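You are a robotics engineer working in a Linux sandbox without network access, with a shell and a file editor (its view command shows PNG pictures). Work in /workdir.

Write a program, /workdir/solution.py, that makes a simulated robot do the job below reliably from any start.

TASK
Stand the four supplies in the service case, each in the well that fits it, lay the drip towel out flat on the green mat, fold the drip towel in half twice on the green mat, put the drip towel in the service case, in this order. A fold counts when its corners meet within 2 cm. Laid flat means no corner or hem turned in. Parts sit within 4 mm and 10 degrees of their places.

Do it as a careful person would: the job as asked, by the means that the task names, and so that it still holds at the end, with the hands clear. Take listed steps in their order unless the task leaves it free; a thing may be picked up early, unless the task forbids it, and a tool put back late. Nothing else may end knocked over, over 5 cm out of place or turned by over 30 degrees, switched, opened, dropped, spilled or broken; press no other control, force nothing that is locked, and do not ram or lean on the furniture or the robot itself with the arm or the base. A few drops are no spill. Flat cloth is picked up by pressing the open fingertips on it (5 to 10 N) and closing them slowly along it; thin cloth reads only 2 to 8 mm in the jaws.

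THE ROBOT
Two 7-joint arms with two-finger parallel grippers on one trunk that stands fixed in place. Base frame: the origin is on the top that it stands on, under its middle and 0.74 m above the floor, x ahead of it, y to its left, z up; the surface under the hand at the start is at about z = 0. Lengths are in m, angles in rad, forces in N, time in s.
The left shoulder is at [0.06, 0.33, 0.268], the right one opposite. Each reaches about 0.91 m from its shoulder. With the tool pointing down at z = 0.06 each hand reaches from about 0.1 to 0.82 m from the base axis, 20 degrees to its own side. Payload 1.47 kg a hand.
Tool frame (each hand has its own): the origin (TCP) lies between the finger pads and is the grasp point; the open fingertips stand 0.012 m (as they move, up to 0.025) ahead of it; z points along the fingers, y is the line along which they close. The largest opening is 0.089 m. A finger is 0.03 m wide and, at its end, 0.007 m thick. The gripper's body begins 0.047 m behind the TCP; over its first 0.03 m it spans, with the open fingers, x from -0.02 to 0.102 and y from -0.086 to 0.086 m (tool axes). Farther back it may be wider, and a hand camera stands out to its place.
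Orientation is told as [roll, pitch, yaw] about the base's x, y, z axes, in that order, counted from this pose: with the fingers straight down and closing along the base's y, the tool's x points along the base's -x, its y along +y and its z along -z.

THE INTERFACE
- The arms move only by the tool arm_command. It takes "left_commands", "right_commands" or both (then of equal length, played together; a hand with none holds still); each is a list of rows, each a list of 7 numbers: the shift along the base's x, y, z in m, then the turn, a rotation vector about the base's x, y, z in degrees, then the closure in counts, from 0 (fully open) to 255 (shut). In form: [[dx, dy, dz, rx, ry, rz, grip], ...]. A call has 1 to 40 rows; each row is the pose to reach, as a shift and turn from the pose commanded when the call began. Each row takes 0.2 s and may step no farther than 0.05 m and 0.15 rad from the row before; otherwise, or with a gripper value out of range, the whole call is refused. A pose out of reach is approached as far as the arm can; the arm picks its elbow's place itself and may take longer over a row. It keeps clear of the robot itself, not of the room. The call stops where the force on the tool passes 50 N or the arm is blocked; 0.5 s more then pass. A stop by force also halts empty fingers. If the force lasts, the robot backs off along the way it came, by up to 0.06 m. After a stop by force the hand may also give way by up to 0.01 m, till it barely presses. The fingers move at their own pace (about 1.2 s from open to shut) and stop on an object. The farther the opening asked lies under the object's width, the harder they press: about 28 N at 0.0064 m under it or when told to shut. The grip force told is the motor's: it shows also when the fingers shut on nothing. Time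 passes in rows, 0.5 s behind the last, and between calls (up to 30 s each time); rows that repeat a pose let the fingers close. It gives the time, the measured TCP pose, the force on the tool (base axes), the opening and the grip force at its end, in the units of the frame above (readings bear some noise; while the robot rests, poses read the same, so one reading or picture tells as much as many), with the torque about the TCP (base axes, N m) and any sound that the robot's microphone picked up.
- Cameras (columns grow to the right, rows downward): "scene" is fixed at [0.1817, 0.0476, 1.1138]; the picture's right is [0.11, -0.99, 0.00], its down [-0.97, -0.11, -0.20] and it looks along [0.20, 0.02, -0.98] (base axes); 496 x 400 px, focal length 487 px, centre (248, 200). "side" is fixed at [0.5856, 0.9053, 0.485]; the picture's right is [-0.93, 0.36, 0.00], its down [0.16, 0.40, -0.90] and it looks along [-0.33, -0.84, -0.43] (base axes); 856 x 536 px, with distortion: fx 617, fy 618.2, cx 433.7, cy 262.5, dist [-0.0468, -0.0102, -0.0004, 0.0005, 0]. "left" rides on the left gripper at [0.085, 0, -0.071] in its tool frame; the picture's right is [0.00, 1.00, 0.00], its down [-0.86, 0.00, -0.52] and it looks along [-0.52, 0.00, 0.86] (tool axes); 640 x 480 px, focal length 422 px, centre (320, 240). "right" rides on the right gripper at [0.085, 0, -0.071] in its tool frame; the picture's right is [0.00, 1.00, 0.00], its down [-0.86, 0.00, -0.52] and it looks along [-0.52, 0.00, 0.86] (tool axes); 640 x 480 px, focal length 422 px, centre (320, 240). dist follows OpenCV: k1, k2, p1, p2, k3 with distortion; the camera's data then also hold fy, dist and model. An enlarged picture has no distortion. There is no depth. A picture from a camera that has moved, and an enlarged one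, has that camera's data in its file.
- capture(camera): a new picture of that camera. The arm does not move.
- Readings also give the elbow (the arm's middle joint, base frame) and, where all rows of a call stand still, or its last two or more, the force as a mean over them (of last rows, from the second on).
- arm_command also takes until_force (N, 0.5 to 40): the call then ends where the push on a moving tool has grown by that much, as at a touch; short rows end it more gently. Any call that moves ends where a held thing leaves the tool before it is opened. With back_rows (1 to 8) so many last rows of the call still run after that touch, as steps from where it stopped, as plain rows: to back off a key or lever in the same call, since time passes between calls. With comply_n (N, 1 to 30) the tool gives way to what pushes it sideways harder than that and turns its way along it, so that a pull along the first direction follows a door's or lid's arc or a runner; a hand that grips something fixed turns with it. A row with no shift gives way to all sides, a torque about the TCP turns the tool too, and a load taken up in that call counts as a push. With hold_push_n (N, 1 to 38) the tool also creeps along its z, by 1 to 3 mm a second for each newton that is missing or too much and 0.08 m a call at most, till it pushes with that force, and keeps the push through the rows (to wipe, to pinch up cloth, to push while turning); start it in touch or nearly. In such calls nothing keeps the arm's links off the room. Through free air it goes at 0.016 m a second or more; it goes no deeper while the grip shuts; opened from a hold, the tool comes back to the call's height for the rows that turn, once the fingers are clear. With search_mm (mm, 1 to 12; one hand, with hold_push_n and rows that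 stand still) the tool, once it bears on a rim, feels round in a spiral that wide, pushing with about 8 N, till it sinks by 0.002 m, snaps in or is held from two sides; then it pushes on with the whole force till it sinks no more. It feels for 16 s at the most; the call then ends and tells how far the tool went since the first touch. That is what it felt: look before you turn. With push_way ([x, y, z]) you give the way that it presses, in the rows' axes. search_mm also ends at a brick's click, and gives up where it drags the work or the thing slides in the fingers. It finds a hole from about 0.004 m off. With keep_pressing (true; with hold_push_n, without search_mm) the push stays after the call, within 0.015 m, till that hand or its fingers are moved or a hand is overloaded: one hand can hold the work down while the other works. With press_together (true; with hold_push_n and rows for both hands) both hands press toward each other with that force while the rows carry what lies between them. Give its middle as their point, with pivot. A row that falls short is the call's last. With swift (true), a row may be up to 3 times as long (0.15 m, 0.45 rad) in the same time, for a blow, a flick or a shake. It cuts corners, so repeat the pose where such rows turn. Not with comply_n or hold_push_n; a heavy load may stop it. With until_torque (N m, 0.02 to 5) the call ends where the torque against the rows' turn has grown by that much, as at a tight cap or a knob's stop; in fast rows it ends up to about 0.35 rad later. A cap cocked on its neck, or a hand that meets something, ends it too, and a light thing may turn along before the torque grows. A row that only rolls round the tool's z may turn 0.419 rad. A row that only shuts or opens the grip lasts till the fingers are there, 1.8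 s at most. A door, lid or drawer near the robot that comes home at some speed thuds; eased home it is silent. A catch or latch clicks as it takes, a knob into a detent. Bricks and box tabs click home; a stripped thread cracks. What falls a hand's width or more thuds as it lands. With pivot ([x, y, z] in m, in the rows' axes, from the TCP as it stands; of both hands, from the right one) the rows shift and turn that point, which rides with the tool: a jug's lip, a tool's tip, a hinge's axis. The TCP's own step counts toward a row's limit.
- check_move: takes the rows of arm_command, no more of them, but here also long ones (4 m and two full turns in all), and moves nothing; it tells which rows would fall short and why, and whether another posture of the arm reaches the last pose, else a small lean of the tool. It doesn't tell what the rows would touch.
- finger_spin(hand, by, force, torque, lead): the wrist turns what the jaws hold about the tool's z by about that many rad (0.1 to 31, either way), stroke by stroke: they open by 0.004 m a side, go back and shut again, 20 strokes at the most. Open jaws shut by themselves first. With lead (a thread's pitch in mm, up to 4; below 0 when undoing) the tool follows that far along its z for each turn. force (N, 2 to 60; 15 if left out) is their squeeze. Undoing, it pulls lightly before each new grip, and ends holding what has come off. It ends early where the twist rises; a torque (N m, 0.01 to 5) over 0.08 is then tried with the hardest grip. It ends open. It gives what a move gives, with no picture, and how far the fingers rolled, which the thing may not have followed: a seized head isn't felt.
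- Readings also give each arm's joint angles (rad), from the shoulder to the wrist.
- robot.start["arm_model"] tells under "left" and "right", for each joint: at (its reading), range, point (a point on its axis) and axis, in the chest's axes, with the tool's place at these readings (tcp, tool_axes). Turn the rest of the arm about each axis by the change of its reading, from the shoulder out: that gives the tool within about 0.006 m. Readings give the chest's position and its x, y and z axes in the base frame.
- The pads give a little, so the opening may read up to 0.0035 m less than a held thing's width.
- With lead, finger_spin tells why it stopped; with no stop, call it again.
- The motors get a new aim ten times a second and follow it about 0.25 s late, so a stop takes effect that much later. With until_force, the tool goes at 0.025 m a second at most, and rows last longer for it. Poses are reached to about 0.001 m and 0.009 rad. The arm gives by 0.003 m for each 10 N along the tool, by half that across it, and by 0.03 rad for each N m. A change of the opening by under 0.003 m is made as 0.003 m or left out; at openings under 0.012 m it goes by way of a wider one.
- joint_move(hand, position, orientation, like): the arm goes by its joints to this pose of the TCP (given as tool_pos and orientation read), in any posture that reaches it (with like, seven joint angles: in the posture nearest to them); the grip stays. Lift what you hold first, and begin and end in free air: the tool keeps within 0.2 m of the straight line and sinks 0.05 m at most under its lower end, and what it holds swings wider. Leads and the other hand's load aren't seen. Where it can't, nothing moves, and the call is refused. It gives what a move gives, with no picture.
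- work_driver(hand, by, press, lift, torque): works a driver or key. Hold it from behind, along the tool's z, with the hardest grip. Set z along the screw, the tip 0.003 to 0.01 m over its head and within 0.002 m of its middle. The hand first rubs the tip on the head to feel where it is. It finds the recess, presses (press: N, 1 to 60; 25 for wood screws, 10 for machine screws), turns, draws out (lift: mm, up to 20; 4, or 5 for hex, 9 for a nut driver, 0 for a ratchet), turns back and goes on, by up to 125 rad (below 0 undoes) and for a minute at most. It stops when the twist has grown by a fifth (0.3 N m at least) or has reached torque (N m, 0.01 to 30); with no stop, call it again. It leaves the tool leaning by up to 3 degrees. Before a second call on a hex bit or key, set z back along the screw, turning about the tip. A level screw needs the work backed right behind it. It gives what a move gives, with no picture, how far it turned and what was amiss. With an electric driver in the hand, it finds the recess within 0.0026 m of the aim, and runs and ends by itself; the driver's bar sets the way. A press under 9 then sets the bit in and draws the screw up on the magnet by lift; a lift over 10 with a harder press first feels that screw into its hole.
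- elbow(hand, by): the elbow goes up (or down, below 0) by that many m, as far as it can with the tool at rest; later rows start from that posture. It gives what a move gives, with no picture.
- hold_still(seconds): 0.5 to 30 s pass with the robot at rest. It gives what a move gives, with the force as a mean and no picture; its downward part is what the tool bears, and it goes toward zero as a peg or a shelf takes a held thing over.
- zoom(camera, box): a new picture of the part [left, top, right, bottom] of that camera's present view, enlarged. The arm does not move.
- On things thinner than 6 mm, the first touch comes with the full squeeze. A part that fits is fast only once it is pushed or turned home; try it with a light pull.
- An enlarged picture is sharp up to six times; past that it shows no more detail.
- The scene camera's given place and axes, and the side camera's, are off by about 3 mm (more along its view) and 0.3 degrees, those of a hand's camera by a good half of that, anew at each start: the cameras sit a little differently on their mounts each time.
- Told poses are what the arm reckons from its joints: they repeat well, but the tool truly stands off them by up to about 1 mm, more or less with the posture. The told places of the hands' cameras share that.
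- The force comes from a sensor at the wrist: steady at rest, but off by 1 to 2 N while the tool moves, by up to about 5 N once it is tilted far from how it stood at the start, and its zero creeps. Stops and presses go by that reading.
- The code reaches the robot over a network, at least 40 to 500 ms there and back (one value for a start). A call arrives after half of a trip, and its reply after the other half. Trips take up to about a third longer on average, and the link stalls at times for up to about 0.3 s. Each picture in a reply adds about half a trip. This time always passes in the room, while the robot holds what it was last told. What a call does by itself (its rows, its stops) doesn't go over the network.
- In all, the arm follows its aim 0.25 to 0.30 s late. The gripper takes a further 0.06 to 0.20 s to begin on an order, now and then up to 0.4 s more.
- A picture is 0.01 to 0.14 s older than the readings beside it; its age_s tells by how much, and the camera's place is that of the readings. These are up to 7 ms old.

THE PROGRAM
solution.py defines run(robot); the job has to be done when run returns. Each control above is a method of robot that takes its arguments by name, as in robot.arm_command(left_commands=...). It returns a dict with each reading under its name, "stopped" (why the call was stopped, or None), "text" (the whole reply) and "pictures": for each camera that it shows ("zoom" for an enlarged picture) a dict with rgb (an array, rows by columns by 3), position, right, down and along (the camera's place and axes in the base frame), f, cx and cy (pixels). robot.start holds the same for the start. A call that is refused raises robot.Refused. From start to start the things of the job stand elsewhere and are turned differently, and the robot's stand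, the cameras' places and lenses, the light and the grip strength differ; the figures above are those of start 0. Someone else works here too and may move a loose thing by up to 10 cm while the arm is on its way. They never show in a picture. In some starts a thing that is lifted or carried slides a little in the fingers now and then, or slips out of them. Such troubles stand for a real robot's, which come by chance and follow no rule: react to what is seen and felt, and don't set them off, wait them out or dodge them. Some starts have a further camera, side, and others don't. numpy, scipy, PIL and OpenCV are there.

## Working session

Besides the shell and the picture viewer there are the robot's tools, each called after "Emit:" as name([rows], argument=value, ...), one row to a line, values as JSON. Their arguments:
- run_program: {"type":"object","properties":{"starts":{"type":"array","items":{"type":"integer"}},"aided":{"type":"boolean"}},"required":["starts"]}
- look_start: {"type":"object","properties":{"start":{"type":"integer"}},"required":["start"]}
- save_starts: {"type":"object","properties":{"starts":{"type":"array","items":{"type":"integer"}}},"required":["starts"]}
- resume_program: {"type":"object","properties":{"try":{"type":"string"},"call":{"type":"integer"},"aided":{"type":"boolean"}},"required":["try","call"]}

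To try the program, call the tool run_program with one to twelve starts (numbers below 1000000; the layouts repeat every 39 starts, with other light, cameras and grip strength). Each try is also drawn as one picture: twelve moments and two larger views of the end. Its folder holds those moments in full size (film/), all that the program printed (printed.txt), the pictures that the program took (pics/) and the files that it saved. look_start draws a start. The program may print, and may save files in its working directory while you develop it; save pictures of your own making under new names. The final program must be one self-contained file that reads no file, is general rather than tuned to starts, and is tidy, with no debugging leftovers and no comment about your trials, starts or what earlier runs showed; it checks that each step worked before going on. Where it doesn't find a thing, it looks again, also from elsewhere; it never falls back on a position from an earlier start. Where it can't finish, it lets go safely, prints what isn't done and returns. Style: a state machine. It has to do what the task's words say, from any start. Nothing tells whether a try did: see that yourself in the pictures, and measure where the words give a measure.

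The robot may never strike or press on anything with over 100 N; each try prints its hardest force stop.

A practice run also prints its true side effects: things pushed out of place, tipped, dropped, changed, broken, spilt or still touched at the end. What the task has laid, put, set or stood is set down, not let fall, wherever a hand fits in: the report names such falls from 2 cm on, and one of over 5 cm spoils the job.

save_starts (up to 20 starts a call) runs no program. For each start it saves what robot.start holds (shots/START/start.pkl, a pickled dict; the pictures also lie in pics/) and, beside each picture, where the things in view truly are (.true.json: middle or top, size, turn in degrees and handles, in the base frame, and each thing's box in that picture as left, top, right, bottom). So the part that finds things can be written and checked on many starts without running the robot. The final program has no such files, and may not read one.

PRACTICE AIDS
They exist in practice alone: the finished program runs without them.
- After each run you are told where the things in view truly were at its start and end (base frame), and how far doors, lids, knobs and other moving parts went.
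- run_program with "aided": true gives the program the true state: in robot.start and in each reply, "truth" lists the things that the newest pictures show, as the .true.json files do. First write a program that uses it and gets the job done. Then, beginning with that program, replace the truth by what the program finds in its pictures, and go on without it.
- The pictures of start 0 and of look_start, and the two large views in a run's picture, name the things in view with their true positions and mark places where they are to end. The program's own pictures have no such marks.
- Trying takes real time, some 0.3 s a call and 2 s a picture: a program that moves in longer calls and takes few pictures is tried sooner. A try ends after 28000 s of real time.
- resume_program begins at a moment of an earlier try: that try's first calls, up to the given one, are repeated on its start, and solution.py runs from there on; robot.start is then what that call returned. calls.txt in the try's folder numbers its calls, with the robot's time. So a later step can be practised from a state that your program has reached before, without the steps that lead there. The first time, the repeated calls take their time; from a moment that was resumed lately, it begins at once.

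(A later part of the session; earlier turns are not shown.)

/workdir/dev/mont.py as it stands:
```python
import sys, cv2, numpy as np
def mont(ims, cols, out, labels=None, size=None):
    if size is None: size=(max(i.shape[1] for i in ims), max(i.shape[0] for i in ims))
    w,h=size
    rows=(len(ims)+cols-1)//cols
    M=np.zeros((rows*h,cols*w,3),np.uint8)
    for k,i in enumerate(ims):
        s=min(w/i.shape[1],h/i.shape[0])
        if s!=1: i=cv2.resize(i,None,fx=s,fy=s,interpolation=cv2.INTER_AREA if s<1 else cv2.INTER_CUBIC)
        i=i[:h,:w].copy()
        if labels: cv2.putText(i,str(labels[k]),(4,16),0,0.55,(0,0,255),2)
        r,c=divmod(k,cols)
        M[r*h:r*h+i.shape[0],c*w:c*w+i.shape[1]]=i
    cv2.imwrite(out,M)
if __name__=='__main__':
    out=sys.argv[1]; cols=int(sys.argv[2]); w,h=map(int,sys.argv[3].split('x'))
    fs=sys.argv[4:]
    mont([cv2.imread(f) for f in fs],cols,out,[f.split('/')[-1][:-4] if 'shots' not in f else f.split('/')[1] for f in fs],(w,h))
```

```bash
cd /workdir; python3 dev/ck.py 042 fold2,stow | cut -c1-220 | awk '!s[$0]++' | head -70; cat dev/ck.py
```

```text
042 150072 o07 fold2 10 0.27 top 0.014 z [6, 5, 3, 1] | uv [[77,-80],[78,-77],[76,-81],[68,-80]] fills [.002 .005] [.003 .008 .006 .005] .005685713733974321 STOW
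042 169979 o08 fold2 13 0.27 top 0.017 z [1, 7, 2, 1] | uv [[71,77],[71,77],[83,72],[78,71]] fills [.009 .005] [.008 .005 .009 .012] .009334568479102884 FLATTEN
042 169979 o15 fold2 14 0.27 top 0.022 z [3, 1, 7, 5] | uv [[82,-82],[71,-84],[75,-87],[84,-80]] fills [.008 .012] [.004 .016 .007 .007] .013643529504019536 FLATTEN
042 181302 o08 fold2 19 0.27 top 0.018 z [7, 1, 2, 5] | uv [[76,-81],[63,-85],[79,-86],[79,-76]] fills [.002 .011] [.003 .016 .007 .005] .014137665503386854 FLATTEN
042 181302 o13 fold2 11 0.27 top 0.017 z [1, 6, 3, 1] | uv [[75,78],[72,82],[82,77],[81,75]] fills [.005 .004] [.006 .007 .009 .002] .005866753875131608 STOW
042 217321 o06 fold2 15 0.28 top 0.023 z [1, 1, 3, 7] | uv [[70,75],[78,70],[80,73],[66,80]] fills [.009 .009] [.011 .013 .008 .01 ] .009842145104894492 FLATTEN
042 217321 o14 fold2 16 0.27 top 0.018 z [1, 7, 2, 1] | uv [[66,-87],[74,-81],[79,-79],[77,-80]] fills [.006 .013] [.004 .015 .007 .009] .015006454865084576 FLATTEN
042 324273 o07 fold2 8 0.27 top 0.018 z [15, 1, 1, 9] | uv [[73,78],[72,75],[81,76],[79,73]] fills [.006 .005] [.005 .005 .009 .007] .0063340616836116 STOW
042 324273 o08 stow 22 0.27 top 0.026 z [17, 5, 7, 14] | uv [[82,-63],[73,-80],[75,-82],[70,-82]] FLATTEN
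042 324273 o08 stow 22 0.27 top 0.026 z [17, 5, 7, 14] | uv [[82,-61],[73,-78],[76,-80],[70,-80]] FLATTEN
042 324273 o08 stow 22 0.27 top 0.026 z [17, 5, 7, 14] | uv [[82,-62],[73,-78],[76,-81],[70,-80]] FLATTEN
042 324273 o08 stow 22 0.27 top 0.026 z [17, 5, 7, 14] | uv [[82,-62],[73,-79],[76,-81],[70,-81]] FLATTEN
042 324273 o08 stow 22 0.27 top 0.026 z [17, 5, 7, 14] | uv [[82,-62],[74,-78],[76,-80],[71,-80]] FLATTEN
042 324273 o08 stow 22 0.27 top 0.026 z [17, 5, 7, 14] | uv [[83,-61],[74,-78],[76,-80],[71,-80]] FLATTEN
042 324273 o08 stow 22 0.27 top 0.026 z [17, 5, 7, 14] | uv [[83,-62],[74,-79],[76,-81],[71,-81]] FLATTEN
042 351946 o07 fold2 10 0.27 top 0.016 z [6, 1, 3, 4] | uv [[76,-84],[70,-79],[80,-82],[80,-79]] fills [.004 .007] [.002 .011 .007 .005] .009347024488901748 STOW
042 390472 o07 fold2 265 0.35 top 0.076 z [1, 1, 5, 2] | uv [[49,135],[54,-128],[59,-129],[56,123]] fills [.024 0.1 ] [.037 .051 .033 .032] .05901188615381365 FLATTEN
042 390472 o13 fold2 55 0.29 top 0.022 z [1, 1, 1, 1] | uv [[78,69],[42,67],[49,96],[91,61]] fills [.021 .024] [.028 .03 .022 .002] .024755825051085353 FLATTEN
042 70974 o06 fold2 15 0.27 top 0.021 z [3, 1, 5, 5] | uv [[80,-75],[71,-74],[68,-84],[77,-77]] fills [.003 .008] [.004 .007 .012 .009] .010192398560961755 STOW
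042 70974 o07 stow 23 0.27 top 0.028 z [7, 5, 9, 8] | uv [[-71,-81],[-70,-77],[-84,-61],[-71,-79]] FLATTEN
042 70974 o07 stow 23 0.27 top 0.028 z [7, 5, 9, 8] | uv [[-68,-94],[-66,-91],[-80,-74],[-68,-92]] FLATTEN
042 70974 o07 stow 23 0.27 top 0.028 z [7, 5, 9, 8] | uv [[-69,-94],[-67,-90],[-81,-74],[-69,-92]] FLATTEN
042 70974 o07 stow 23 0.27 top 0.028 z [7, 5, 9, 8] | uv [[-68,-93],[-67,-89],[-81,-73],[-69,-91]] FLATTEN
042 70974 o07 stow 23 0.27 top 0.028 z [7, 5, 9, 8] | uv [[-68,-93],[-67,-90],[-81,-74],[-68,-91]] FLATTEN
042 70974 o07 stow 23 0.27 top 0.028 z [7, 5, 9, 8] | uv [[-68,-94],[-67,-91],[-81,-74],[-68,-92]] FLATTEN
042 70974 o07 stow 23 0.27 top 0.028 z [7, 5, 9, 8] | uv [[-69,-93],[-67,-90],[-81,-73],[-69,-91]] FLATTEN
042 70974 o07 stow 23 0.27 top 0.028 z [7, 5, 9, 8] | uv [[-69,-93],[-68,-90],[-81,-74],[-69,-92]] FLATTEN
042 70974 o07 stow 23 0.27 top 0.028 z [7, 5, 9, 8] | uv [[-68,-94],[-67,-91],[-80,-74],[-68,-92]] FLATTEN
042 70974 o07 stow 23 0.27 top 0.028 z [7, 5, 9, 8] | uv [[-68,-94],[-67,-90],[-80,-74],[-68,-92]] FLATTEN
042 70974 o07 stow 23 0.27 top 0.028 z [7, 5, 9, 8] | uv [[-68,-94],[-67,-90],[-81,-74],[-69,-92]] FLATTEN
042 70974 o07 stow 23 0.27 top 0.028 z [7, 5, 9, 8] | uv [[-67,-94],[-66,-90],[-80,-74],[-68,-92]] FLATTEN
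042 70974 o07 stow 23 0.27 top 0.028 z [7, 5, 9, 8] | uv [[-68,-93],[-67,-90],[-80,-74],[-68,-92]] FLATTEN
042 70974 o07 stow 23 0.27 top 0.028 z [7, 5, 9, 8] | uv [[-68,-95],[-66,-91],[-80,-75],[-68,-93]] FLATTEN
042 70974 o07 stow 23 0.27 top 0.028 z [7, 5, 9, 8] | uv [[-68,-94],[-66,-90],[-81,-74],[-68,-92]] FLATTEN
042 70974 o07 stow 23 0.27 top 0.028 z [7, 5, 9, 8] | uv [[-69,-94],[-68,-90],[-81,-74],[-69,-92]] FLATTEN
042 70974 o07 stow 23 0.27 top 0.028 z [7, 5, 9, 8] | uv [[-68,-95],[-67,-91],[-80,-75],[-68,-93]] FLATTEN
042 70974 o07 stow 23 0.27 top 0.028 z [7, 5, 9, 8] | uv [[-68,-94],[-67,-90],[-81,-74],[-68,-92]] FLATTEN
042 70974 o07 stow 23 0.27 top 0.028 z [7, 5, 9, 8] | uv [[-69,-93],[-67,-90],[-81,-74],[-69,-91]] FLATTEN
042 70974 o07 stow 23 0.27 top 0.028 z [7, 5, 9, 8] | uv [[-69,-94],[-68,-91],[-81,-74],[-69,-92]] FLATTEN
042 70974 o07 stow 23 0.27 top 0.028 z [7, 5, 9, 8] | uv [[-68,-93],[-67,-90],[-81,-73],[-69,-91]] FLATTEN
042 70974 o07 stow 23 0.27 top 0.028 z [7, 5, 9, 8] | uv [[-67,-94],[-66,-91],[-80,-74],[-68,-92]] FLATTEN
042 70974 o07 stow 23 0.27 top 0.028 z [7, 5, 9, 8] | uv [[-68,-93],[-67,-90],[-81,-74],[-69,-91]] FLATTEN
042 70974 o07 stow 23 0.27 top 0.028 z [7, 5, 9, 8] | uv [[-67,-94],[-66,-91],[-80,-75],[-67,-93]] FLATTEN
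042 735965 o07 fold2 15 0.27 top 0.018 z [3, 4, 16, 1] | uv [[79,-80],[81,-74],[69,-82],[71,-77]] fills [.003 .004] [.002 .007 .005 .005] .005692291604991642 STOW
042 735965 o07 fold2 15 0.27 top 0.018 z [3, 4, 16, 1] | uv [[80,-80],[81,-74],[69,-82],[71,-77]] fills [.003 .004] [.002 .007 .005 .005] .005983319441900448 STOW
042 735965 o07 fold2 15 0.27 top 0.018 z [3, 4, 16, 1] | uv [[80,-80],[81,-74],[69,-83],[72,-77]] fills [.003 .004] [.002 .007 .005 .006] .005595313447985639 STOW
042 735965 o07 fold2 15 0.27 top 0.018 z [3, 4, 16, 1] | uv [[80,-80],[81,-74],[69,-83],[71,-78]] fills [.004 .004] [.002 .008 .005 .005] .006516443470248212 FLATTEN
042 793640 o07 fold2 245 0.29 top 0.059 z [1, 3, 2, 1] | uv [[73,120],[63,118],[42,-123],[41,-121]] fills [-.009 .083] [.005 .024 .025 .031] .05772240762648498 FLATTEN
042 793640 o13 fold2 13 0.26 top 0.017 z [1, 1, 8, 3] | uv [[81,-75],[70,-79],[75,-80],[81,-72]] fills [.007 .005] [.009 .008 .007 .008] .0064223337704135686 STOW
042 793640 o14 stow 28 0.27 top 0.025 z [7, 5, 15, 8] | uv [[-74,-82],[-74,-81],[-86,-63],[-68,-85]] FLATTEN
042 856153 o06 fold2 19 0.27 top 0.027 z [1, 2, 5, 3] | uv [[84,-78],[65,-83],[74,-83],[81,-76]] fills [.006 .009] [.002 .014 .007 .007] .012087672757005952 STOW
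042 856153 o07 stow 10 0.26 top 0.028 z [7, 5, 10, 8] | uv [[-75,-77],[-76,-67],[-76,-76],[-73,-75]] FLATTEN
042 856153 o07 stow 10 0.26 top 0.028 z [7, 5, 10, 8] | uv [[-78,-73],[-79,-63],[-79,-72],[-76,-71]] FLATTEN
042 856153 o07 stow 10 0.26 top 0.028 z [7, 5, 10, 8] | uv [[-73,-93],[-75,-83],[-74,-93],[-72,-92]] FLATTEN
042 856153 o07 stow 10 0.26 top 0.028 z [7, 5, 10, 8] | uv [[-73,-94],[-75,-84],[-74,-93],[-72,-92]] FLATTEN
042 856153 o07 stow 10 0.26 top 0.028 z [7, 5, 10, 8] | uv [[-74,-94],[-75,-84],[-75,-93],[-72,-92]] FLATTEN
042 856153 o07 stow 10 0.26 top 0.028 z [7, 5, 10, 8] | uv [[-78,-72],[-79,-62],[-79,-72],[-76,-71]] FLATTEN
042 856153 o07 stow 10 0.26 top 0.028 z [7, 5, 10, 8] | uv [[-77,-73],[-79,-63],[-78,-72],[-76,-72]] FLATTEN
042 856153 o07 stow 10 0.26 top 0.028 z [7, 5, 10, 8] | uv [[-78,-72],[-79,-63],[-79,-72],[-76,-71]] FLATTEN
042 856153 o07 stow 10 0.26 top 0.028 z [7, 5, 10, 8] | uv [[-73,-93],[-75,-83],[-74,-92],[-71,-92]] FLATTEN
042 856153 o13 fold2 12 0.27 top 0.024 z [1, 2, 4, 5] | uv [[73,-85],[80,-75],[81,-77],[77,-79]] fills [.003 .01 ] [.002 .012 .005 .007] .011278131039501094 STOW
042 856153 o14 stow 12 0.26 top 0.025 z [1, 2, 4, 5] | uv [[73,-86],[80,-77],[80,-79],[77,-81]] fills [.003 .016] [.003 .017 .006 .008] .015502432143229009 FLATTEN
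042 903810 o06 fold2 13 0.27 top 0.022 z [1, 3, 7, 6] | uv [[71,-84],[79,-74],[81,-79],[74,-84]] fills [.004 .009] [.001 .012 .006 .006] .011245058495777283 STOW
import sys,glob,re,json,numpy as np
for RUN in sys.argv[1].split(','):
  for d in sorted(glob.glob(f'/workdir/runs/{RUN}_start*/')):
    L=open(d+'log.txt').read().split('\n'); n=0; last=''
    for i,l in enumerate(L):
        if l.startswith('act'): n+=1; last=l.split()[1]
        if l.startswith('towel ') and '[[' in l and last in sys.argv[2].split(','):
            C=np.array(json.loads(l[l.index('[['):])); dd=sorted(np.hypot(*(C[i]-C[j])) for i in range(4) for j in range(i))
            nx=[x for x in L[i+1:i+8] if x.startswith(('area','fills','STATE','uv'))]
            nx=nx[:[x[:5] for x in nx].index('STATE')+1] if any(x.startswith('STATE') for x in nx) else nx
            f=[x for x in nx if x.startswith('fills')][-1:]
            print(RUN,d.split('start')[-1][:-1],'o%02d'%(n+1),last,'%.0f'%(dd[1] if last=='fold' else dd[-1]),l.split(' d ')[0][6:],'|',re.sub(r'\s+',' ',' '.join([x for x in nx if x.startswith('uv')]+f+nx[-1:])).replace('0.0','.0').replace('STATE ','').replace(', ',','))
```

```bash
cd /workdir; for s in 70974 324273 793640 856153 150072 351946 181302 903810; do echo == $s; grep -n -A22 'act stow' runs/042_start$s/log.txt | grep -v '^--' | head -24 | cut -c1-200 | grep -E 'act stow|arm_c' | sed -e 's/q=.*//' | head -7; grep -E 'lies in|in tray' runs/042_start$s/log.txt | head -2; ls runs/042_start$s | grep confirm | head -4 | tr '\n' ' '; done
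```

```text
== 70974
388:act stow [[0.407, 0.003]]
391-  #209 [483.4/1109] arm_c4  | l [0.387 0.004 0.052] [-0.1   0.    1.51] F=[-1.1 -0.1  0. ] w=0.0396 g=0.1 
392-  #210 [485.1/1111] arm_c5 {'until_force': 8.0} | l [0.387 0.005 0.032] [-0.11  0.    1.5 ] F=[-0.6  0.1  0.3] w=0.0396 g=0.1 
393-  #211 [488.6/1131] arm_c14 {'hold_push_n': 6.0} | l [0.408 0.003 0.028] [-0.11 -0.    1.5 ] F=[-2.  -0.3  5.1] w=0.004 g=6.0 
395-  #212 [489.7/1138] arm_c2  | l [0.407 0.003 0.074] [0.   0.   1.51] F=[-0.4  0.  -0.2] w=0.004 g=5.4 
396-  #213 [495.6/1168] arm_c26  | l [0.301 0.395 0.04 ] [ 0.2   0.28 -0.17] F=[ 0.8 -0.6 -0.2] w=0.004 g=5.2 
398-  #214 [497.3/1176] arm_c1  | l [0.302 0.395 0.04 ] [ 0.2   0.28 -0.17] F=[ 0.8 -0.2 -0.4] w=0.0295 g=0.1 
in tray [[74, 70], [72, 67], [86, 50], [74, 68]] [[-77, -89], [71, -89], [74, 70], [-84, 68]]
lies in True -0.006125901748943799 [0.176 0.165] 0.2758671299947729 2.9343693
x037_confirm_l.json x037_confirm_l.png x038_confirm_l.json x038_confirm_l.png == 324273
442:act stow [[0.407, 0.02]]
445-  #235 [527.5/1190] arm_c4  | l [0.386 0.018 0.053] [-0.1   0.    1.66] F=[-0.3 -0.2  0. ] w=0.0395 g=0.1 
446-  #236 [529.1/1192] arm_c5 {'until_force': 8.0} | l [0.387 0.018 0.031] [-0.1   0.    1.66] F=[-0.3 -0.4  0. ] w=0.0395 g=0.1 
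447-  #237 [533.0/1208] arm_c14 {'hold_push_n': 6.0} | l [0.408 0.019 0.028] [-0.11  0.    1.65] F=[-0.4 -0.1  4.7] w=0.0036 g=4.8 
449-  #238 [534.1/1213] arm_c2  | l [0.406 0.02  0.073] [0.   0.   1.66] F=[ 0.2  0.1 -0.4] w=0.0036 g=4.9 
450-  #239 [539.1/1246] arm_c22  | l [0.29  0.359 0.04 ] [0.41 0.18 0.47] F=[-0.2  0.   0.2] w=0.0036 g=4.9 
452-  #240 [540.4/1252] arm_c1  | l [0.29  0.358 0.04 ] [0.41 0.18 0.47] F=[-0.5  0.6  1.4] w=0.0291 g=0.0 
in tray [[-72, 54], [-62, 70], [-64, 72], [-59, 72]] [[-64, 72], [-69, -87], [77, -95], [93, 63]]
lies in True -0.0017665770245762769 [0.17  0.168] 0.2755206133529236 9.685834
x042_confirm_l.json x042_confirm_l.png x043_confirm_l.json x043_confirm_l.png == 793640
727:act stow [[0.414, 0.006]]
730-  #355 [814.2/2032] arm_c4  | l [0.394 0.006 0.053] [-0.1  -0.    1.54] F=[-0.9  0.5 -0.8] w=0.04 g=0.2 
731-  #356 [815.8/2036] arm_c5 {'until_force': 8.0} | l [0.394 0.006 0.031] [-0.1   0.    1.54] F=[-0.1  0.  -0.8] w=0.04 g=0.0 
732-  #357 [819.2/2055] arm_c14 {'hold_push_n': 6.0} | l [0.415 0.005 0.028] [-0.1   0.    1.54] F=[-1.9  0.8  5.7] w=0.0036 g=25.1 
734-  #358 [820.4/2065] arm_c2  | l [0.413 0.006 0.072] [0.   0.   1.54] F=[-0.5  0.2 -1. ] w=0.0036 g=28.2 
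735-  #359 [826.8/2106] arm_c29  | l [0.329 0.47  0.04 ] [-0.    0.    0.23] F=[-0.2  0.1 -0.6] w=0.0032 g=27.6 
737-  #360 [828.2/2113] arm_c1  | l [0.329 0.47  0.04 ] [-0.    0.    0.23] F=[-0.3  0.4 -0.6] w=0.0304 g=0.2 
in tray [[74, -63], [73, -63], [55, -76], [76, -57]] [[66, 95], [-92, 79], [-86, -68], [74, -63]]
lies in True 0.003965501476007341 [0.177 0.171] 0.28095057594765455 4.9401097
x053_confirm_l.json x053_confirm_l.png x054_confirm_l.json x054_confirm_l.png == 856153
387:act stow [[0.411, 0.011]]
390-  #209 [484.0/1079] arm_c4  | l [0.391 0.012 0.053] [ 0.1   0.   -1.62] F=[ 0.   0.2 -0.5] w=0.0396 g=0.1 
391-  #210 [485.8/1082] arm_c5 {'until_force': 8.0} | l [0.392 0.012 0.031] [ 0.1   0.   -1.62] F=[ 0.3  0.1 -0.1] w=0.0396 g=0.1 
392-  #211 [489.4/1106] arm_c14 {'hold_push_n': 6.0} | l [0.413 0.01  0.03 ] [ 0.1  -0.   -1.62] F=[-0.2  0.2  8.7] w=0.0072 g=22.5 
394-  #212 [491.1/1117] arm_c2  | l [0.409 0.012 0.07 ] [-0.    0.   -1.62] F=[ 0.2  0.1 -0.3] w=0.004 g=28.0 
395-  #213 [496.9/1156] arm_c25  | l [0.294 0.355 0.041] [-0.35  0.01  2.99] F=[ 0.  -1.1  3. ] w=0.004 g=27.4 
397-  #214 [498.3/1162] arm_c1  | l [0.294 0.354 0.04 ] [-0.35  0.01  2.98] F=[ 0.3  0.  -0.2] w=0.0301 g=0.1 
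in tray [[78, 49], [79, 39], [80, 49], [77, 48]] [[-83, -97], [68, -105], [80, 49], [-78, 58]]
lies in True 0.008621107804321099 [0.167 0.165] 0.26765501135813574 1.9020457
x037_confirm_l.json x037_confirm_l.png x038_confirm_l.json x038_confirm_l.png == 150072
463:act stow [[0.409, 0.014]]
466-  #217 [494.2/1117] arm_c4  | l [0.39  0.015 0.053] [-0.1  -0.    1.51] F=[-0.3  0.7 -0.1] w=0.0403 g=0.2 
467-  #218 [495.9/1120] arm_c5 {'until_force': 8.0} | l [0.389 0.015 0.03 ] [-0.1   0.    1.51] F=[-0.3  0.5 -0.1] w=0.04 g=0.0 
468-  #219 [499.8/1134] arm_c14 {'hold_push_n': 6.0} | l [0.41  0.012 0.03 ] [-0.1   0.01  1.51] F=[-2.2  0.5  8.7] w=0.007 g=25.7 
470-  #220 [500.8/1139] arm_c2  | l [0.407 0.016 0.07 ] [ 0.   -0.01  1.51] F=[-0.7  0.4 -0.7] w=0.0048 g=19.0 
471-  #221 [507.1/1174] arm_c27  | l [0.329 0.427 0.041] [-0.02  0.25  0.24] F=[ 0.5 -0.1  3.1] w=0.0048 g=18.8 
473-  #222 [508.5/1180] arm_c1  | l [0.328 0.426 0.041] [-0.02  0.25  0.24] F=[-0.6  0.3  0.4] w=0.0301 g=0.1 
in tray [[50, -100], [49, -98], [50, -100], [46, -99]] [[72, 54], [-74, 77], [-97, -79], [50, -100]]
lies in True 0.006206446670880467 [0.165 0.163] 0.2654993059616048 1.9131863
x039_confirm_l.json x039_confirm_l.png x040_confirm_l.json x040_confirm_l.png == 351946
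454:act stow [[0.406, -0.009]]
457-  #225 [508.4/1194] arm_c4  | l [ 0.386 -0.007  0.052] [-0.1   0.    1.48] F=[ 0.6  0.2 -0.6] w=0.0403 g=0.0 
458-  #226 [510.0/1197] arm_c5 {'until_force': 8.0} | l [ 0.385 -0.007  0.032] [-0.1   0.    1.48] F=[ 0.3  0.  -0.8] w=0.0403 g=0.0 
459-  #227 [513.4/1213] arm_c14 {'hold_push_n': 6.0} | l [ 0.406 -0.009  0.027] [-0.1   0.    1.49] F=[-1.1 -0.1  5.5] w=0.0068 g=14.0 
461-  #228 [515.0/1221] arm_c2  | l [ 0.406 -0.009  0.072] [ 0.   -0.    1.48] F=[ 0.6 -0.1 -1. ] w=0.0047 g=27.9 
462-  #229 [520.0/1247] arm_c22  | l [0.301 0.291 0.041] [0.46 0.13 0.59] F=[ 1.2 -0.8  1.9] w=0.0047 g=28.2 
464-  #230 [521.3/1253] arm_c1  | l [0.301 0.29  0.04 ] [0.47 0.13 0.59] F=[0.2 0.2 0.3] w=0.0296 g=0.0 
in tray [[95, 45], [89, 47], [92, 55], [89, 55]] [[-66, 65], [-78, -90], [79, -98], [92, 55]]
lies in True 0.004494005237507259 [0.167 0.167] 0.2737080010299123 1.8030838
x040_confirm_l.json x040_confirm_l.png x041_confirm_l.json x041_confirm_l.png == 181302
594:act stow [[0.406, -0.04]]
597-  #331 [727.3/1981] arm_c4  | l [ 0.385 -0.042  0.053] [-0.1  -0.01  1.62] F=[ 0.1 -0.2  0.2] w=0.0399 g=0.1 
598-  #332 [728.9/1983] arm_c5 {'until_force': 8.0} | l [ 0.387 -0.041  0.032] [-0.1   0.    1.62] F=[ 0.2  0.  -0.4] w=0.0399 g=0.1 
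599-  #333 [732.3/2002] arm_c14 {'hold_push_n': 6.0} | l [ 0.408 -0.041  0.028] [-0.11  0.01  1.62] F=[-0.2  0.   5.5] w=0.0042 g=27.4 
601-  #334 [733.4/2010] arm_c2  | l [ 0.405 -0.039  0.072] [ 0.   -0.    1.62] F=[ 0.4 -0.2 -0.5] w=0.0042 g=28.0 
602-  #335 [740.2/2062] arm_c27  | l [0.39  0.394 0.039] [ 0.35 -0.   -0.06] F=[0.  0.4 1.6] w=0.0034 g=28.3 
604-  #336 [741.4/2068] arm_c1  | l [0.39  0.394 0.039] [ 0.35 -0.   -0.06] F=[-0.2  0.2 -0.3] w=0.0296 g=0.0 
in tray [[-71, 65], [-70, 56], [-70, 71], [-69, 69]] [[-69, -94], [80, -91], [87, 62], [-70, 71]]
lies in True -0.004494888388553886 [0.164 0.169] 0.26902109795627277 2.072464
x054_confirm_l.json x054_confirm_l.png x055_confirm_l.json x055_confirm_l.png == 903810
382:act stow [[0.408, 0.012]]
385-  #214 [541.0/1139] arm_c4  | l [0.388 0.014 0.053] [-0.11  0.    1.46] F=[ 0.1 -0.1 -0.3] w=0.0405 g=0.1 
386-  #215 [543.0/1141] arm_c5 {'until_force': 8.0} | l [0.388 0.014 0.031] [-0.09  0.01  1.47] F=[ 0.1 -0.2  0.3] w=0.0405 g=0.0 
387-  #216 [546.8/1154] arm_c14 {'hold_push_n': 6.0} | l [0.409 0.011 0.027] [-0.1   0.    1.47] F=[-1.4 -0.6  4.6] w=0.0043 g=28.1 
389-  #217 [548.2/1163] arm_c2  | l [0.408 0.013 0.072] [0.   0.   1.46] F=[ 0.4  0.1 -0.1] w=0.0041 g=27.8 
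390-  #218 [554.8/1201] arm_c28  | l [0.248 0.346 0.041] [0.32 0.33 0.88] F=[ 0.6 -0.4  1.2] w=0.0041 g=28.2 
392-  #219 [556.6/1209] arm_c1  | l [0.248 0.346 0.04 ] [0.32 0.32 0.88] F=[-0.1 -0.2  0.6] w=0.03 g=0.0 
in tray [[-49, 95], [-58, 88], [-59, 92], [-47, 92]] [[-71, -63], [84, -75], [96, 78], [-59, 92]]
lies in True 0.00019775939732198655 [0.165 0.166] 0.2682791042099786 2.4613974
x040_confirm_l.json x040_confirm_l.png x041_confirm_l.json x041_confirm_l.png 
```

```bash
cd /workdir; cat src/f_supplies.py | sed -n 1,344p
```

```text
# ---------------------------------------------------------------- the case and the supplies

FLOOR = 0.004                     # height of the floors of the supply tray, the case and its wells
RIM = 0.02                        # height of the wells' rims
CASE_SIZE = vec(0.204, 0.256)
CASE_MIDDLE = vec(0.0, 0.1006)    # the case's own axes begin at the row of wells, and x runs along it
COMPARTMENT_MIDDLE = vec(0.0, 0.1246)
COMPARTMENT_SIZE = vec(0.196, 0.199)
ROUND = 12                        # turns at which a round thing may be taken
GREEN, PURPLE, RED = ((-1, 1, 0), (0, 1, -1)), ((1, -1, 0), (0, -1, 1)), ((1, -2, 1), (1, 0, -1))


def block(size, low, high, centre=(0.0, 0.0)):
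    return Solid(ring(size, low, centre), ring(size, high, centre))


def flask(width, shoulder, neck, top):
    return Model([Solid(ring(width, 0), ring(width, shoulder), ring(0.0163, neck)), block(0.0161, neck, top)])


class Supply(NamedTuple):
    name: str
    model: Model
    width: float                  # between the fingers
    symmetry: int                 # the number of turns about its axis in which it looks the same
    tint: tuple                   # weights of red, green and blue; its colour makes both sums high
    spot: tuple                   # size and height of the coloured part
    least_score: float            # its edges match at least this well where it truly is
    grip: float                   # height of the fingertips over its foot
    well_size: object
    well_x: float

    def turns(self):
        return np.arange(self.symmetry) * 2 * np.pi / self.symmetry

    def slides(self, shift, spin):
        return slides(shift, spin * (self.symmetry != ROUND))

    def well(self, case):
        return case.times(upright(vec(self.well_x, 0, FLOOR), 0.0))

    def grasp(self, pitch):
        """The tool's pose in the supply's axes; with a pitch above zero the hand camera rises over it."""
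        return tool(vec(0, 0, self.grip + 0.025 * np.cos(pitch) + 0.015 * abs(np.sin(pitch))), 0.0, (pitch, 0.0))


SUPPLIES = (
    Supply("power bridge", Model([block((0.052, 0.012), 0, 0.029)]),
           0.012, 2, GREEN, (0.0017, 0.04), 0.42, 0.018, (0.0541, 0.0143), 0.0638),
    Supply("test strip tub", Model([block((0.0235, 0.0235), 0, 0.047), block((0.0245, 0.0245), 0.047, 0.055)]),
           0.025, 4, PURPLE, (0.005, 0.029), 0.32, 0.029, (0.0262, 0.0262), 0.011),
    Supply("dye dropper", flask(0.021, 0.043, 0.049, 0.063),
           0.021, ROUND, RED, (0.006, 0.032), 0.41, 0.029, 0.0229, -0.0297),
    Supply("inhibitor bottle", flask(0.028, 0.048, 0.0555, 0.07),
           0.028, ROUND, GREEN, (0.008, 0.044), 0.4, 0.029, 0.0298, -0.0726))
WALLS = Model([block((0.004, CASE_SIZE[1]), 0, 0.03, CASE_MIDDLE + (x, 0)) for x in (-0.1, 0.1)]
              + [block((CASE_SIZE[0], 0.004), 0, 0.03, CASE_MIDDLE + (0, y)) for y in (-0.126, 0.126)])
CASE = Model(WALLS.solids + [block((0.196, 0.0485), 0, RIM, (0, 0.0008))])
STRIP = Model(CASE.solids[-1:], [ring(supply.well_size, RIM, (supply.well_x, 0)) for supply in SUPPLIES])


def footprint(pose, middle, size):
    return Square(pose.place(at(middle, 0))[:2], heading(pose.R[:, 0]), size)


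def case_guesses(view):
    """Poses at which the picture shows a dark box with a lighter strip full of dark holes."""
    cell, points = 2 * MAP_CELL, map_points(RIM)[::2, ::2]
    light = view.sample(blur(np.log(np.float32(view.rgb).mean(2) + 40), 1), points)
    light = np.where(view.sees(points), light, np.median(light[view.sees(points)]))
    offsets, found = np.moveaxis(np.mgrid[-60:61, -60:61], 0, -1) * cell, []
    for angle in np.radians(np.arange(0, 360, 4)):
        local = Square(vec(0, 0), angle, CASE_SIZE).local(offsets) + CASE_MIDDLE
        outside = Square(CASE_MIDDLE, 0.0, CASE_SIZE).beyond(local)
        holes = np.any([Square(vec(supply.well_x, 0), 0.0, supply.well_size * vec(0.7, 0.7)).beyond(local) < 0
                        for supply in SUPPLIES], 0)
        strip = (outside < -0.004) & (local[..., 1] < 0.023) & ~holes
        parts = ((outside > 0.004) & (outside < 0.018), 1), ((outside < 0) & (local[..., 1] > 0.03), -1), (strip, 1), (holes, -1)
        scores = cv2.filter2D(light, -1, np.float32(sum(sign * part / part.sum() for part, sign in parts)))
        centre = points[np.unravel_index(scores.argmax(), scores.shape)][:2]
        found.append((scores.max(), angle, Square(centre, angle, CASE_SIZE).place(*-CASE_MIDDLE)))
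    return [upright(at(origin, 0), angle) for _, angle, origin in sorted(found, key=lambda f: -f[0])[:4]]


def fit_case(view, pose, shift, spin, others=()):
    return Thing(STRIP, pose).fitted([view], slides(shift, spin), [Thing(WALLS, pose), *others])


def colour_spots(view, supply, others):
    """Points at which the picture shows spots of the supply's colour, the clearest first."""
    size, height = supply.spot
    sigma = size * view.focal / view.eye[2]
    tint = blur((np.log(np.float32(view.rgb) + 30) @ np.float32(supply.tint).T).min(2), sigma).clip(-0.05)
    spots = (tint - cv2.morphologyEx(tint, cv2.MORPH_OPEN, np.ones((int(6 * sigma),) * 2))) * view.clear
    rows, columns = np.nonzero((spots == ndimage.maximum_filter(spots, 21)) & (spots > 0.07))
    order = np.argsort(-spots[rows, columns])
    points = [at(point, height) for point in view.on_plane(np.column_stack([columns, rows])[order], height)]
    return [point for point in points if not any(other.hides(view.eye, point[None], 0.003)[0] for other in others)]


def find_supply(view, supply, last, others):
    """The supply where it was last seen, or else at a spot of its colour; it has no score if it is at neither."""
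    if last:
        found = last.fitted([view], supply.slides(0.004, 0.05), others)
        if found.score > supply.least_score:
            return found
    yaws = [0.0] if supply.symmetry == ROUND else np.arange(0, 2 * np.pi / supply.symmetry, 0.3)
    for spot in colour_spots(view, supply, [other for other in others if other.model is not CASE])[:4]:
        found = best_of(Thing(supply.model, upright(at(spot, FLOOR), yaw)).fitted([view], supply.slides(0.013, 0.2), others)
                        for yaw in yaws).fitted([view], supply.slides(0.008, 0.05), others)
        if found.score > supply.least_score:
            return found
    return best_of([])


def hand_points(opening):
    """Points on the fingers, the gripper's body and its camera, in the tool's axes."""
    fingers = [(x, side * (opening / 2 + y), z) for x in (-0.015, 0, 0.015) for side in (-1, 1)
               for z, thickness in ((0.024, 0.007), (0.01, 0.009), (-0.005, 0.012), (-0.02, 0.02), (-0.035, 0.03))
               for y in (0, thickness)]
    body = [(x, y, -0.047) for x in (-0.02, 0.02) for y in np.linspace(-0.06, 0.06, 7)]
    return np.array(fingers + body + [(x, y, -0.047) for x in np.linspace(0.06, 0.105, 4) for y in (-0.02, 0, 0.02)])


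# ---------------------------------------------------------------- standing the supplies

PITCHES = (0.0, 0.25, -0.2, 0.5, 0.75, -0.45)
APPROACH_ROOM = 0.016             # the jaws open this much wider than a supply to come down round it
RELEASE_ROOM = 0.008
CARRY_LOW, CARRY_HIGH = 0.038, 0.083      # a supply is lifted this far to clear the case, or the other supplies
CLOSE_LOOK = 0.075
ABOVE = 0.13
LOOKOUTS = ((0.03, 0.37, 0.46), (0.13, 0.33, 0.36), (-0.04, 0.33, 0.38), (0.08, 0.22, 0.38), (0.08, 0.5, 0.38))
CASE_SCORE = 0.45


class Transfer(NamedTuple):
    """A supply's way to its well: the tool's pose in its axes, at both ends, and how high it is carried."""
    grasp: Pose
    pick: Pose
    place: Pose
    lift: float

    def to_supply(self):
        return [self.place.raised(ABOVE), self.pick.raised(ABOVE), self.pick.raised(CLOSE_LOOK)]

    def to_well(self):
        return [self.pick.raised(self.lift), self.place.raised(self.lift), self.place.raised(RIM - FLOOR + 0.008)]

    def way_out(self):
        return [self.place.raised(CLOSE_LOOK), self.place.raised(ABOVE).toward(self.pick.raised(ABOVE), 0.5)]

    def waypoints(self):
        return ([self.place.raised(ABOVE), self.place.raised(CLOSE_LOOK)] + self.to_supply() + [self.pick]
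                + self.to_well() + [self.place] + self.way_out())


class SupplyWork:
    """Finds the case and the supplies, and stands them in their wells with the left hand."""

    def __init__(self, body):
        self.body = body
        self.case = None
        self.things = {}
        self.seated = set()
        self.just_seated = None

    def others(self, supply):
        return [Thing(CASE, self.case)] + [thing for name, thing in self.things.items() if name != supply.name]

    def waiting(self):
        return [supply for supply in SUPPLIES if supply.name not in self.seated]

    def lookouts(self, mat, first):
        """Pictures of the table to the left of the mat, from one place after another."""
        for ahead, left, height in np.roll(LOOKOUTS, -first, 0):
            aim = mat.place(ahead, left)
            eye = at(aim + vec(max(0.0, 0.4 - aim[0]), -0.04), height)
            self.body.go_to("left", [camera_pose(eye, at(aim, 0), vec(x, y)) for y in (-1, 1) for x in (0, -0.5, 0.5)])
            if self.body.opening("left") < 0.085:
                self.body.grip(["left"], 0)
            yield self.body.picture("left")

    def locate_case(self, view):
        """Finds the case in the picture, if it is there; the seated supplies go where it goes."""
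        things = self.things.values()
        found = fit_case(view, self.case, 0.004, 0.03, things) if self.case else best_of([])
        if found.score < CASE_SCORE + 0.1:
            found = best_of([found] + [fit_case(view, guess, 0.008, 0.06, things) for guess in case_guesses(view)])
        dbg('case', found)
        if found.score < CASE_SCORE:
            return False
        if self.just_seated and norm(self.just_seated.well(found.pose).p - self.just_seated.well(self.case).p) < 0.008:
            self.seated.add(self.just_seated.name)
        self.case, self.just_seated = found.pose, None
        self.things.update({supply.name: Thing(supply.model, supply.well(self.case))
                            for supply in SUPPLIES if supply.name in self.seated})
        return True

    def survey(self, mat, first):
        """Looks till it has seen the case and the supplies that still wait, or has looked everywhere."""
        things = None
        for view in self.lookouts(mat, first):
            if things is None and self.locate_case(view):
                things = {name: self.things[name] for name in self.seated}
            for supply in self.waiting()[::-1]:
                if things is not None and supply.name not in things:
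                    found = find_supply(view, supply, self.things.get(supply.name), [Thing(CASE, self.case), *things.values()])
                    dbg('found', supply.name, found)
                    if found.score:
                        things[supply.name] = found
            if things and len(things) == len(SUPPLIES):
                break
        if things is None:
            raise Setback("the service case is not in view")
        self.things = things

    def obstacles(self):
        """Balls that stand for the case and for the supplies."""
        return {"case": footprint(self.case, CASE_MIDDLE, CASE_SIZE).wall_balls(0.03),
                **{name: thing.balls(0.003) for name, thing in self.things.items()}}

    def compartment(self):
        return footprint(self.case, COMPARTMENT_MIDDLE, COMPARTMENT_SIZE)

    def clearance(self, supply, poses, points):
        cloud = np.vstack([pose.place(points) for pose in poses])
        return min(other.distance(cloud) for other in self.others(supply))

    def transfer(self, supply, grasp, pick, place):
        """The transfer on which the supply is carried as low as it can be."""
        load = np.vstack([hand_points(supply.width), grasp.local(supply.model.solids[0].spots)])
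        low = subdivide({"left": [pick.raised(CARRY_LOW), place.raised(CARRY_LOW)]}, 0.008, 0.1)["left"]
        return Transfer(grasp, pick, place, CARRY_LOW if self.clearance(supply, low, load) > 0.007 else CARRY_HIGH)

    def tool_poses(self, supply, pose, grasp, room):
        """The tool poses that hold the supply at this pose with the hand clear of other things, the easiest first."""
        arm, found = self.body.arms["left"], []
        for turned in supply.turns():
            held = pose.spun(turned).times(grasp)
            if self.clearance(supply, [held, held.raised(0.02)], hand_points(supply.width + room)) > 0.001:
                q = arm.postures(held, self.body.joints("left"))
                if len(q):
                    found.append((np.percentile(arm.strain(q, arm.balls(q)), 15), held))
        return sorted((option for option in found if option[0] < UNFIT), key=lambda option: option[0])

    def transfers(self, supply):
        """Plans by which to move the supply to its well, each with its transfer."""
        standing, options = self.things[supply.name].pose, []
        for pitch in PITCHES:
            places = self.tool_poses(supply, supply.well(self.case), supply.grasp(pitch), RELEASE_ROOM)
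            options += [(strain + 1.5 * pitch ** 2 - 0.1 * pitch, pitch, place) for strain, place in places[:2]]
            if options and min(option[0] for option in options) < 0.1:
                break
        for _, pitch, place in sorted(options, key=lambda option: option[0]):
            grasp = supply.grasp(pitch)
            picks = sorted(self.tool_poses(supply, standing, grasp, APPROACH_ROOM + 0.004),
                           key=lambda option: option[0] + norm(rotvec_between(option[1].R, place.R)))
            for _, pick in picks[:3]:
                transfer = self.transfer(supply, grasp, pick, place)
                dbg('transfer option', pitch)
                yield self.body.plan({"left": [transfer.waypoints()]}), transfer
        yield NO_PLAN, None

    def sight_well(self, supply, place):
        """Looks at the well from close by; returns the tool pose that seats the supply."""
        self.body.run({"left": [place.raised(CLOSE_LOOK)]}, 0.02)
        case = fit_case(self.body.picture("left"), self.case, 0.006, 0.03, self.things.values())
        dbg('well look', supply.name, case)
        if case.score < 0.4:
            raise Setback("the service case is no longer there")
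        place, self.case = case.pose.times(self.case.inverse()).times(place), case.pose
        return place

    def sight_supply(self, supply, transfer):
        """Looks at the supply from close by; returns the tool pose that takes it."""
        self.body.run({"left": transfer.to_supply()}, 0.03)
        view, others = self.body.picture("left"), self.others(supply)
        expected = Thing(supply.model, transfer.pick.times(transfer.grasp.inverse()))
        seen = best_of(expected.fitted([view], supply.slides(shift, 0.1), others) for shift in (0.005, 0.012))
        dbg('close look', supply.name, seen)
        if seen.score < supply.least_score:
            self.things[supply.name] = find_supply(view, supply, None, others)
            if not self.things[supply.name].score:
                del self.things[supply.name]
            raise Setback(f"the {supply.name} is no longer there")
        self.things[supply.name] = seen
        return seen.pose.times(transfer.grasp)

    def holds(self, supply):
        return self.body.grips["left"] == SHUT and -0.005 < self.body.opening("left") - supply.width < 0.003

    def take(self, supply, pick):
        if self.body.move({"left": [pick.raised(0.055), pick]}, 0.01, until_force=5.0):
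            raise Setback(f"the hand met something on its way to the {supply.name}")
        self.body.grip(["left"], SHUT)
        if not self.holds(supply):
            raise Setback(f"the {supply.name} is not squarely in the fingers")

    def seat(self, supply, place):
        """Lowers the held supply into its well, feeling for it if it meets the rim; tells if it is down."""
        body = self.body
        body.move({"left": [place.raised(-0.006)]}, 0.0022, until_force=4.0)
        dbg('lowered', round(body.pose("left").p[2] - place.p[2], 4))
        if body.pose("left").p[2] > place.p[2] + 0.004 and self.holds(supply):
            body.grip(["left"], SHUT, SHUT, hold_push_n=9.0, search_mm=4.0, push_way=[0, 0, -1])
            dbg('searched', body.pose("left").p - place.p)
        return body.pose("left").p[2] < place.p[2] + 0.008 and self.holds(supply)

    def release(self, supply, grasp):
        body = self.body
        self.things[supply.name] = Thing(supply.model, body.pose("left").times(grasp.inverse()).at_height(FLOOR))
        body.grip(["left"], closure(supply.width + RELEASE_ROOM))
        body.run({"left": [body.pose("left").raised(0.045)]}, 0.015)

    def set_aside(self, supply, transfer):
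        """Stands the held supply on the floor of the compartment, or else where it stood, to take it afresh."""
        body, spot = self.body, transfer.place.shifted(self.case.R @ at(COMPARTMENT_MIDDLE - (supply.well_x, 0), 0))
        if (self.clearance(supply, [spot], hand_points(supply.width + APPROACH_ROOM)) < 0.003
                or body.plan({"left": [[body.pose("left"), spot.raised(CARRY_HIGH), spot]]}, held=["left"]) is NO_PLAN):
            spot = transfer.pick
        height = spot.p[2] + CARRY_HIGH
        body.move({"left": [body.pose("left").at_height(height), spot.at_height(height), spot.raised(0.02)]}, 0.025)
        body.move({"left": [spot.raised(-0.012)]}, 0.003, until_force=4.0)
        self.release(supply, transfer.grasp)

    def stand(self, supply):
        """Moves one supply to its well."""
        body = self.body
        plan, transfer = handiest(self.transfers(supply), 1.5)
        body.enter(plan)
        body.grips["left"] = closure(supply.width + APPROACH_ROOM)
        transfer = transfer._replace(place=self.sight_well(supply, transfer.place))
        transfer = transfer._replace(pick=self.sight_supply(supply, transfer))
        self.take(supply, transfer.pick)
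        arrived = not body.move({"left": transfer.to_well()}, 0.02)
        if not (arrived and self.seat(supply, transfer.place)):
            if self.holds(supply):
                self.set_aside(supply, transfer)
            raise Setback(f"the {supply.name} did not go into its well")
        self.release(supply, transfer.grasp)
        self.just_seated = supply
        body.move({"left": transfer.way_out()})
```

```bash
cd /workdir; f=""; for s in 70974 324273 793640 856153 150072 351946 181302 903810; do f="$f $(ls runs/042_start$s/*confirm_l.png | sed -n 2p)"; done; python3 dev/mont.py dev/m0.png 4 480x360 $f
```

```text
(no output)
```

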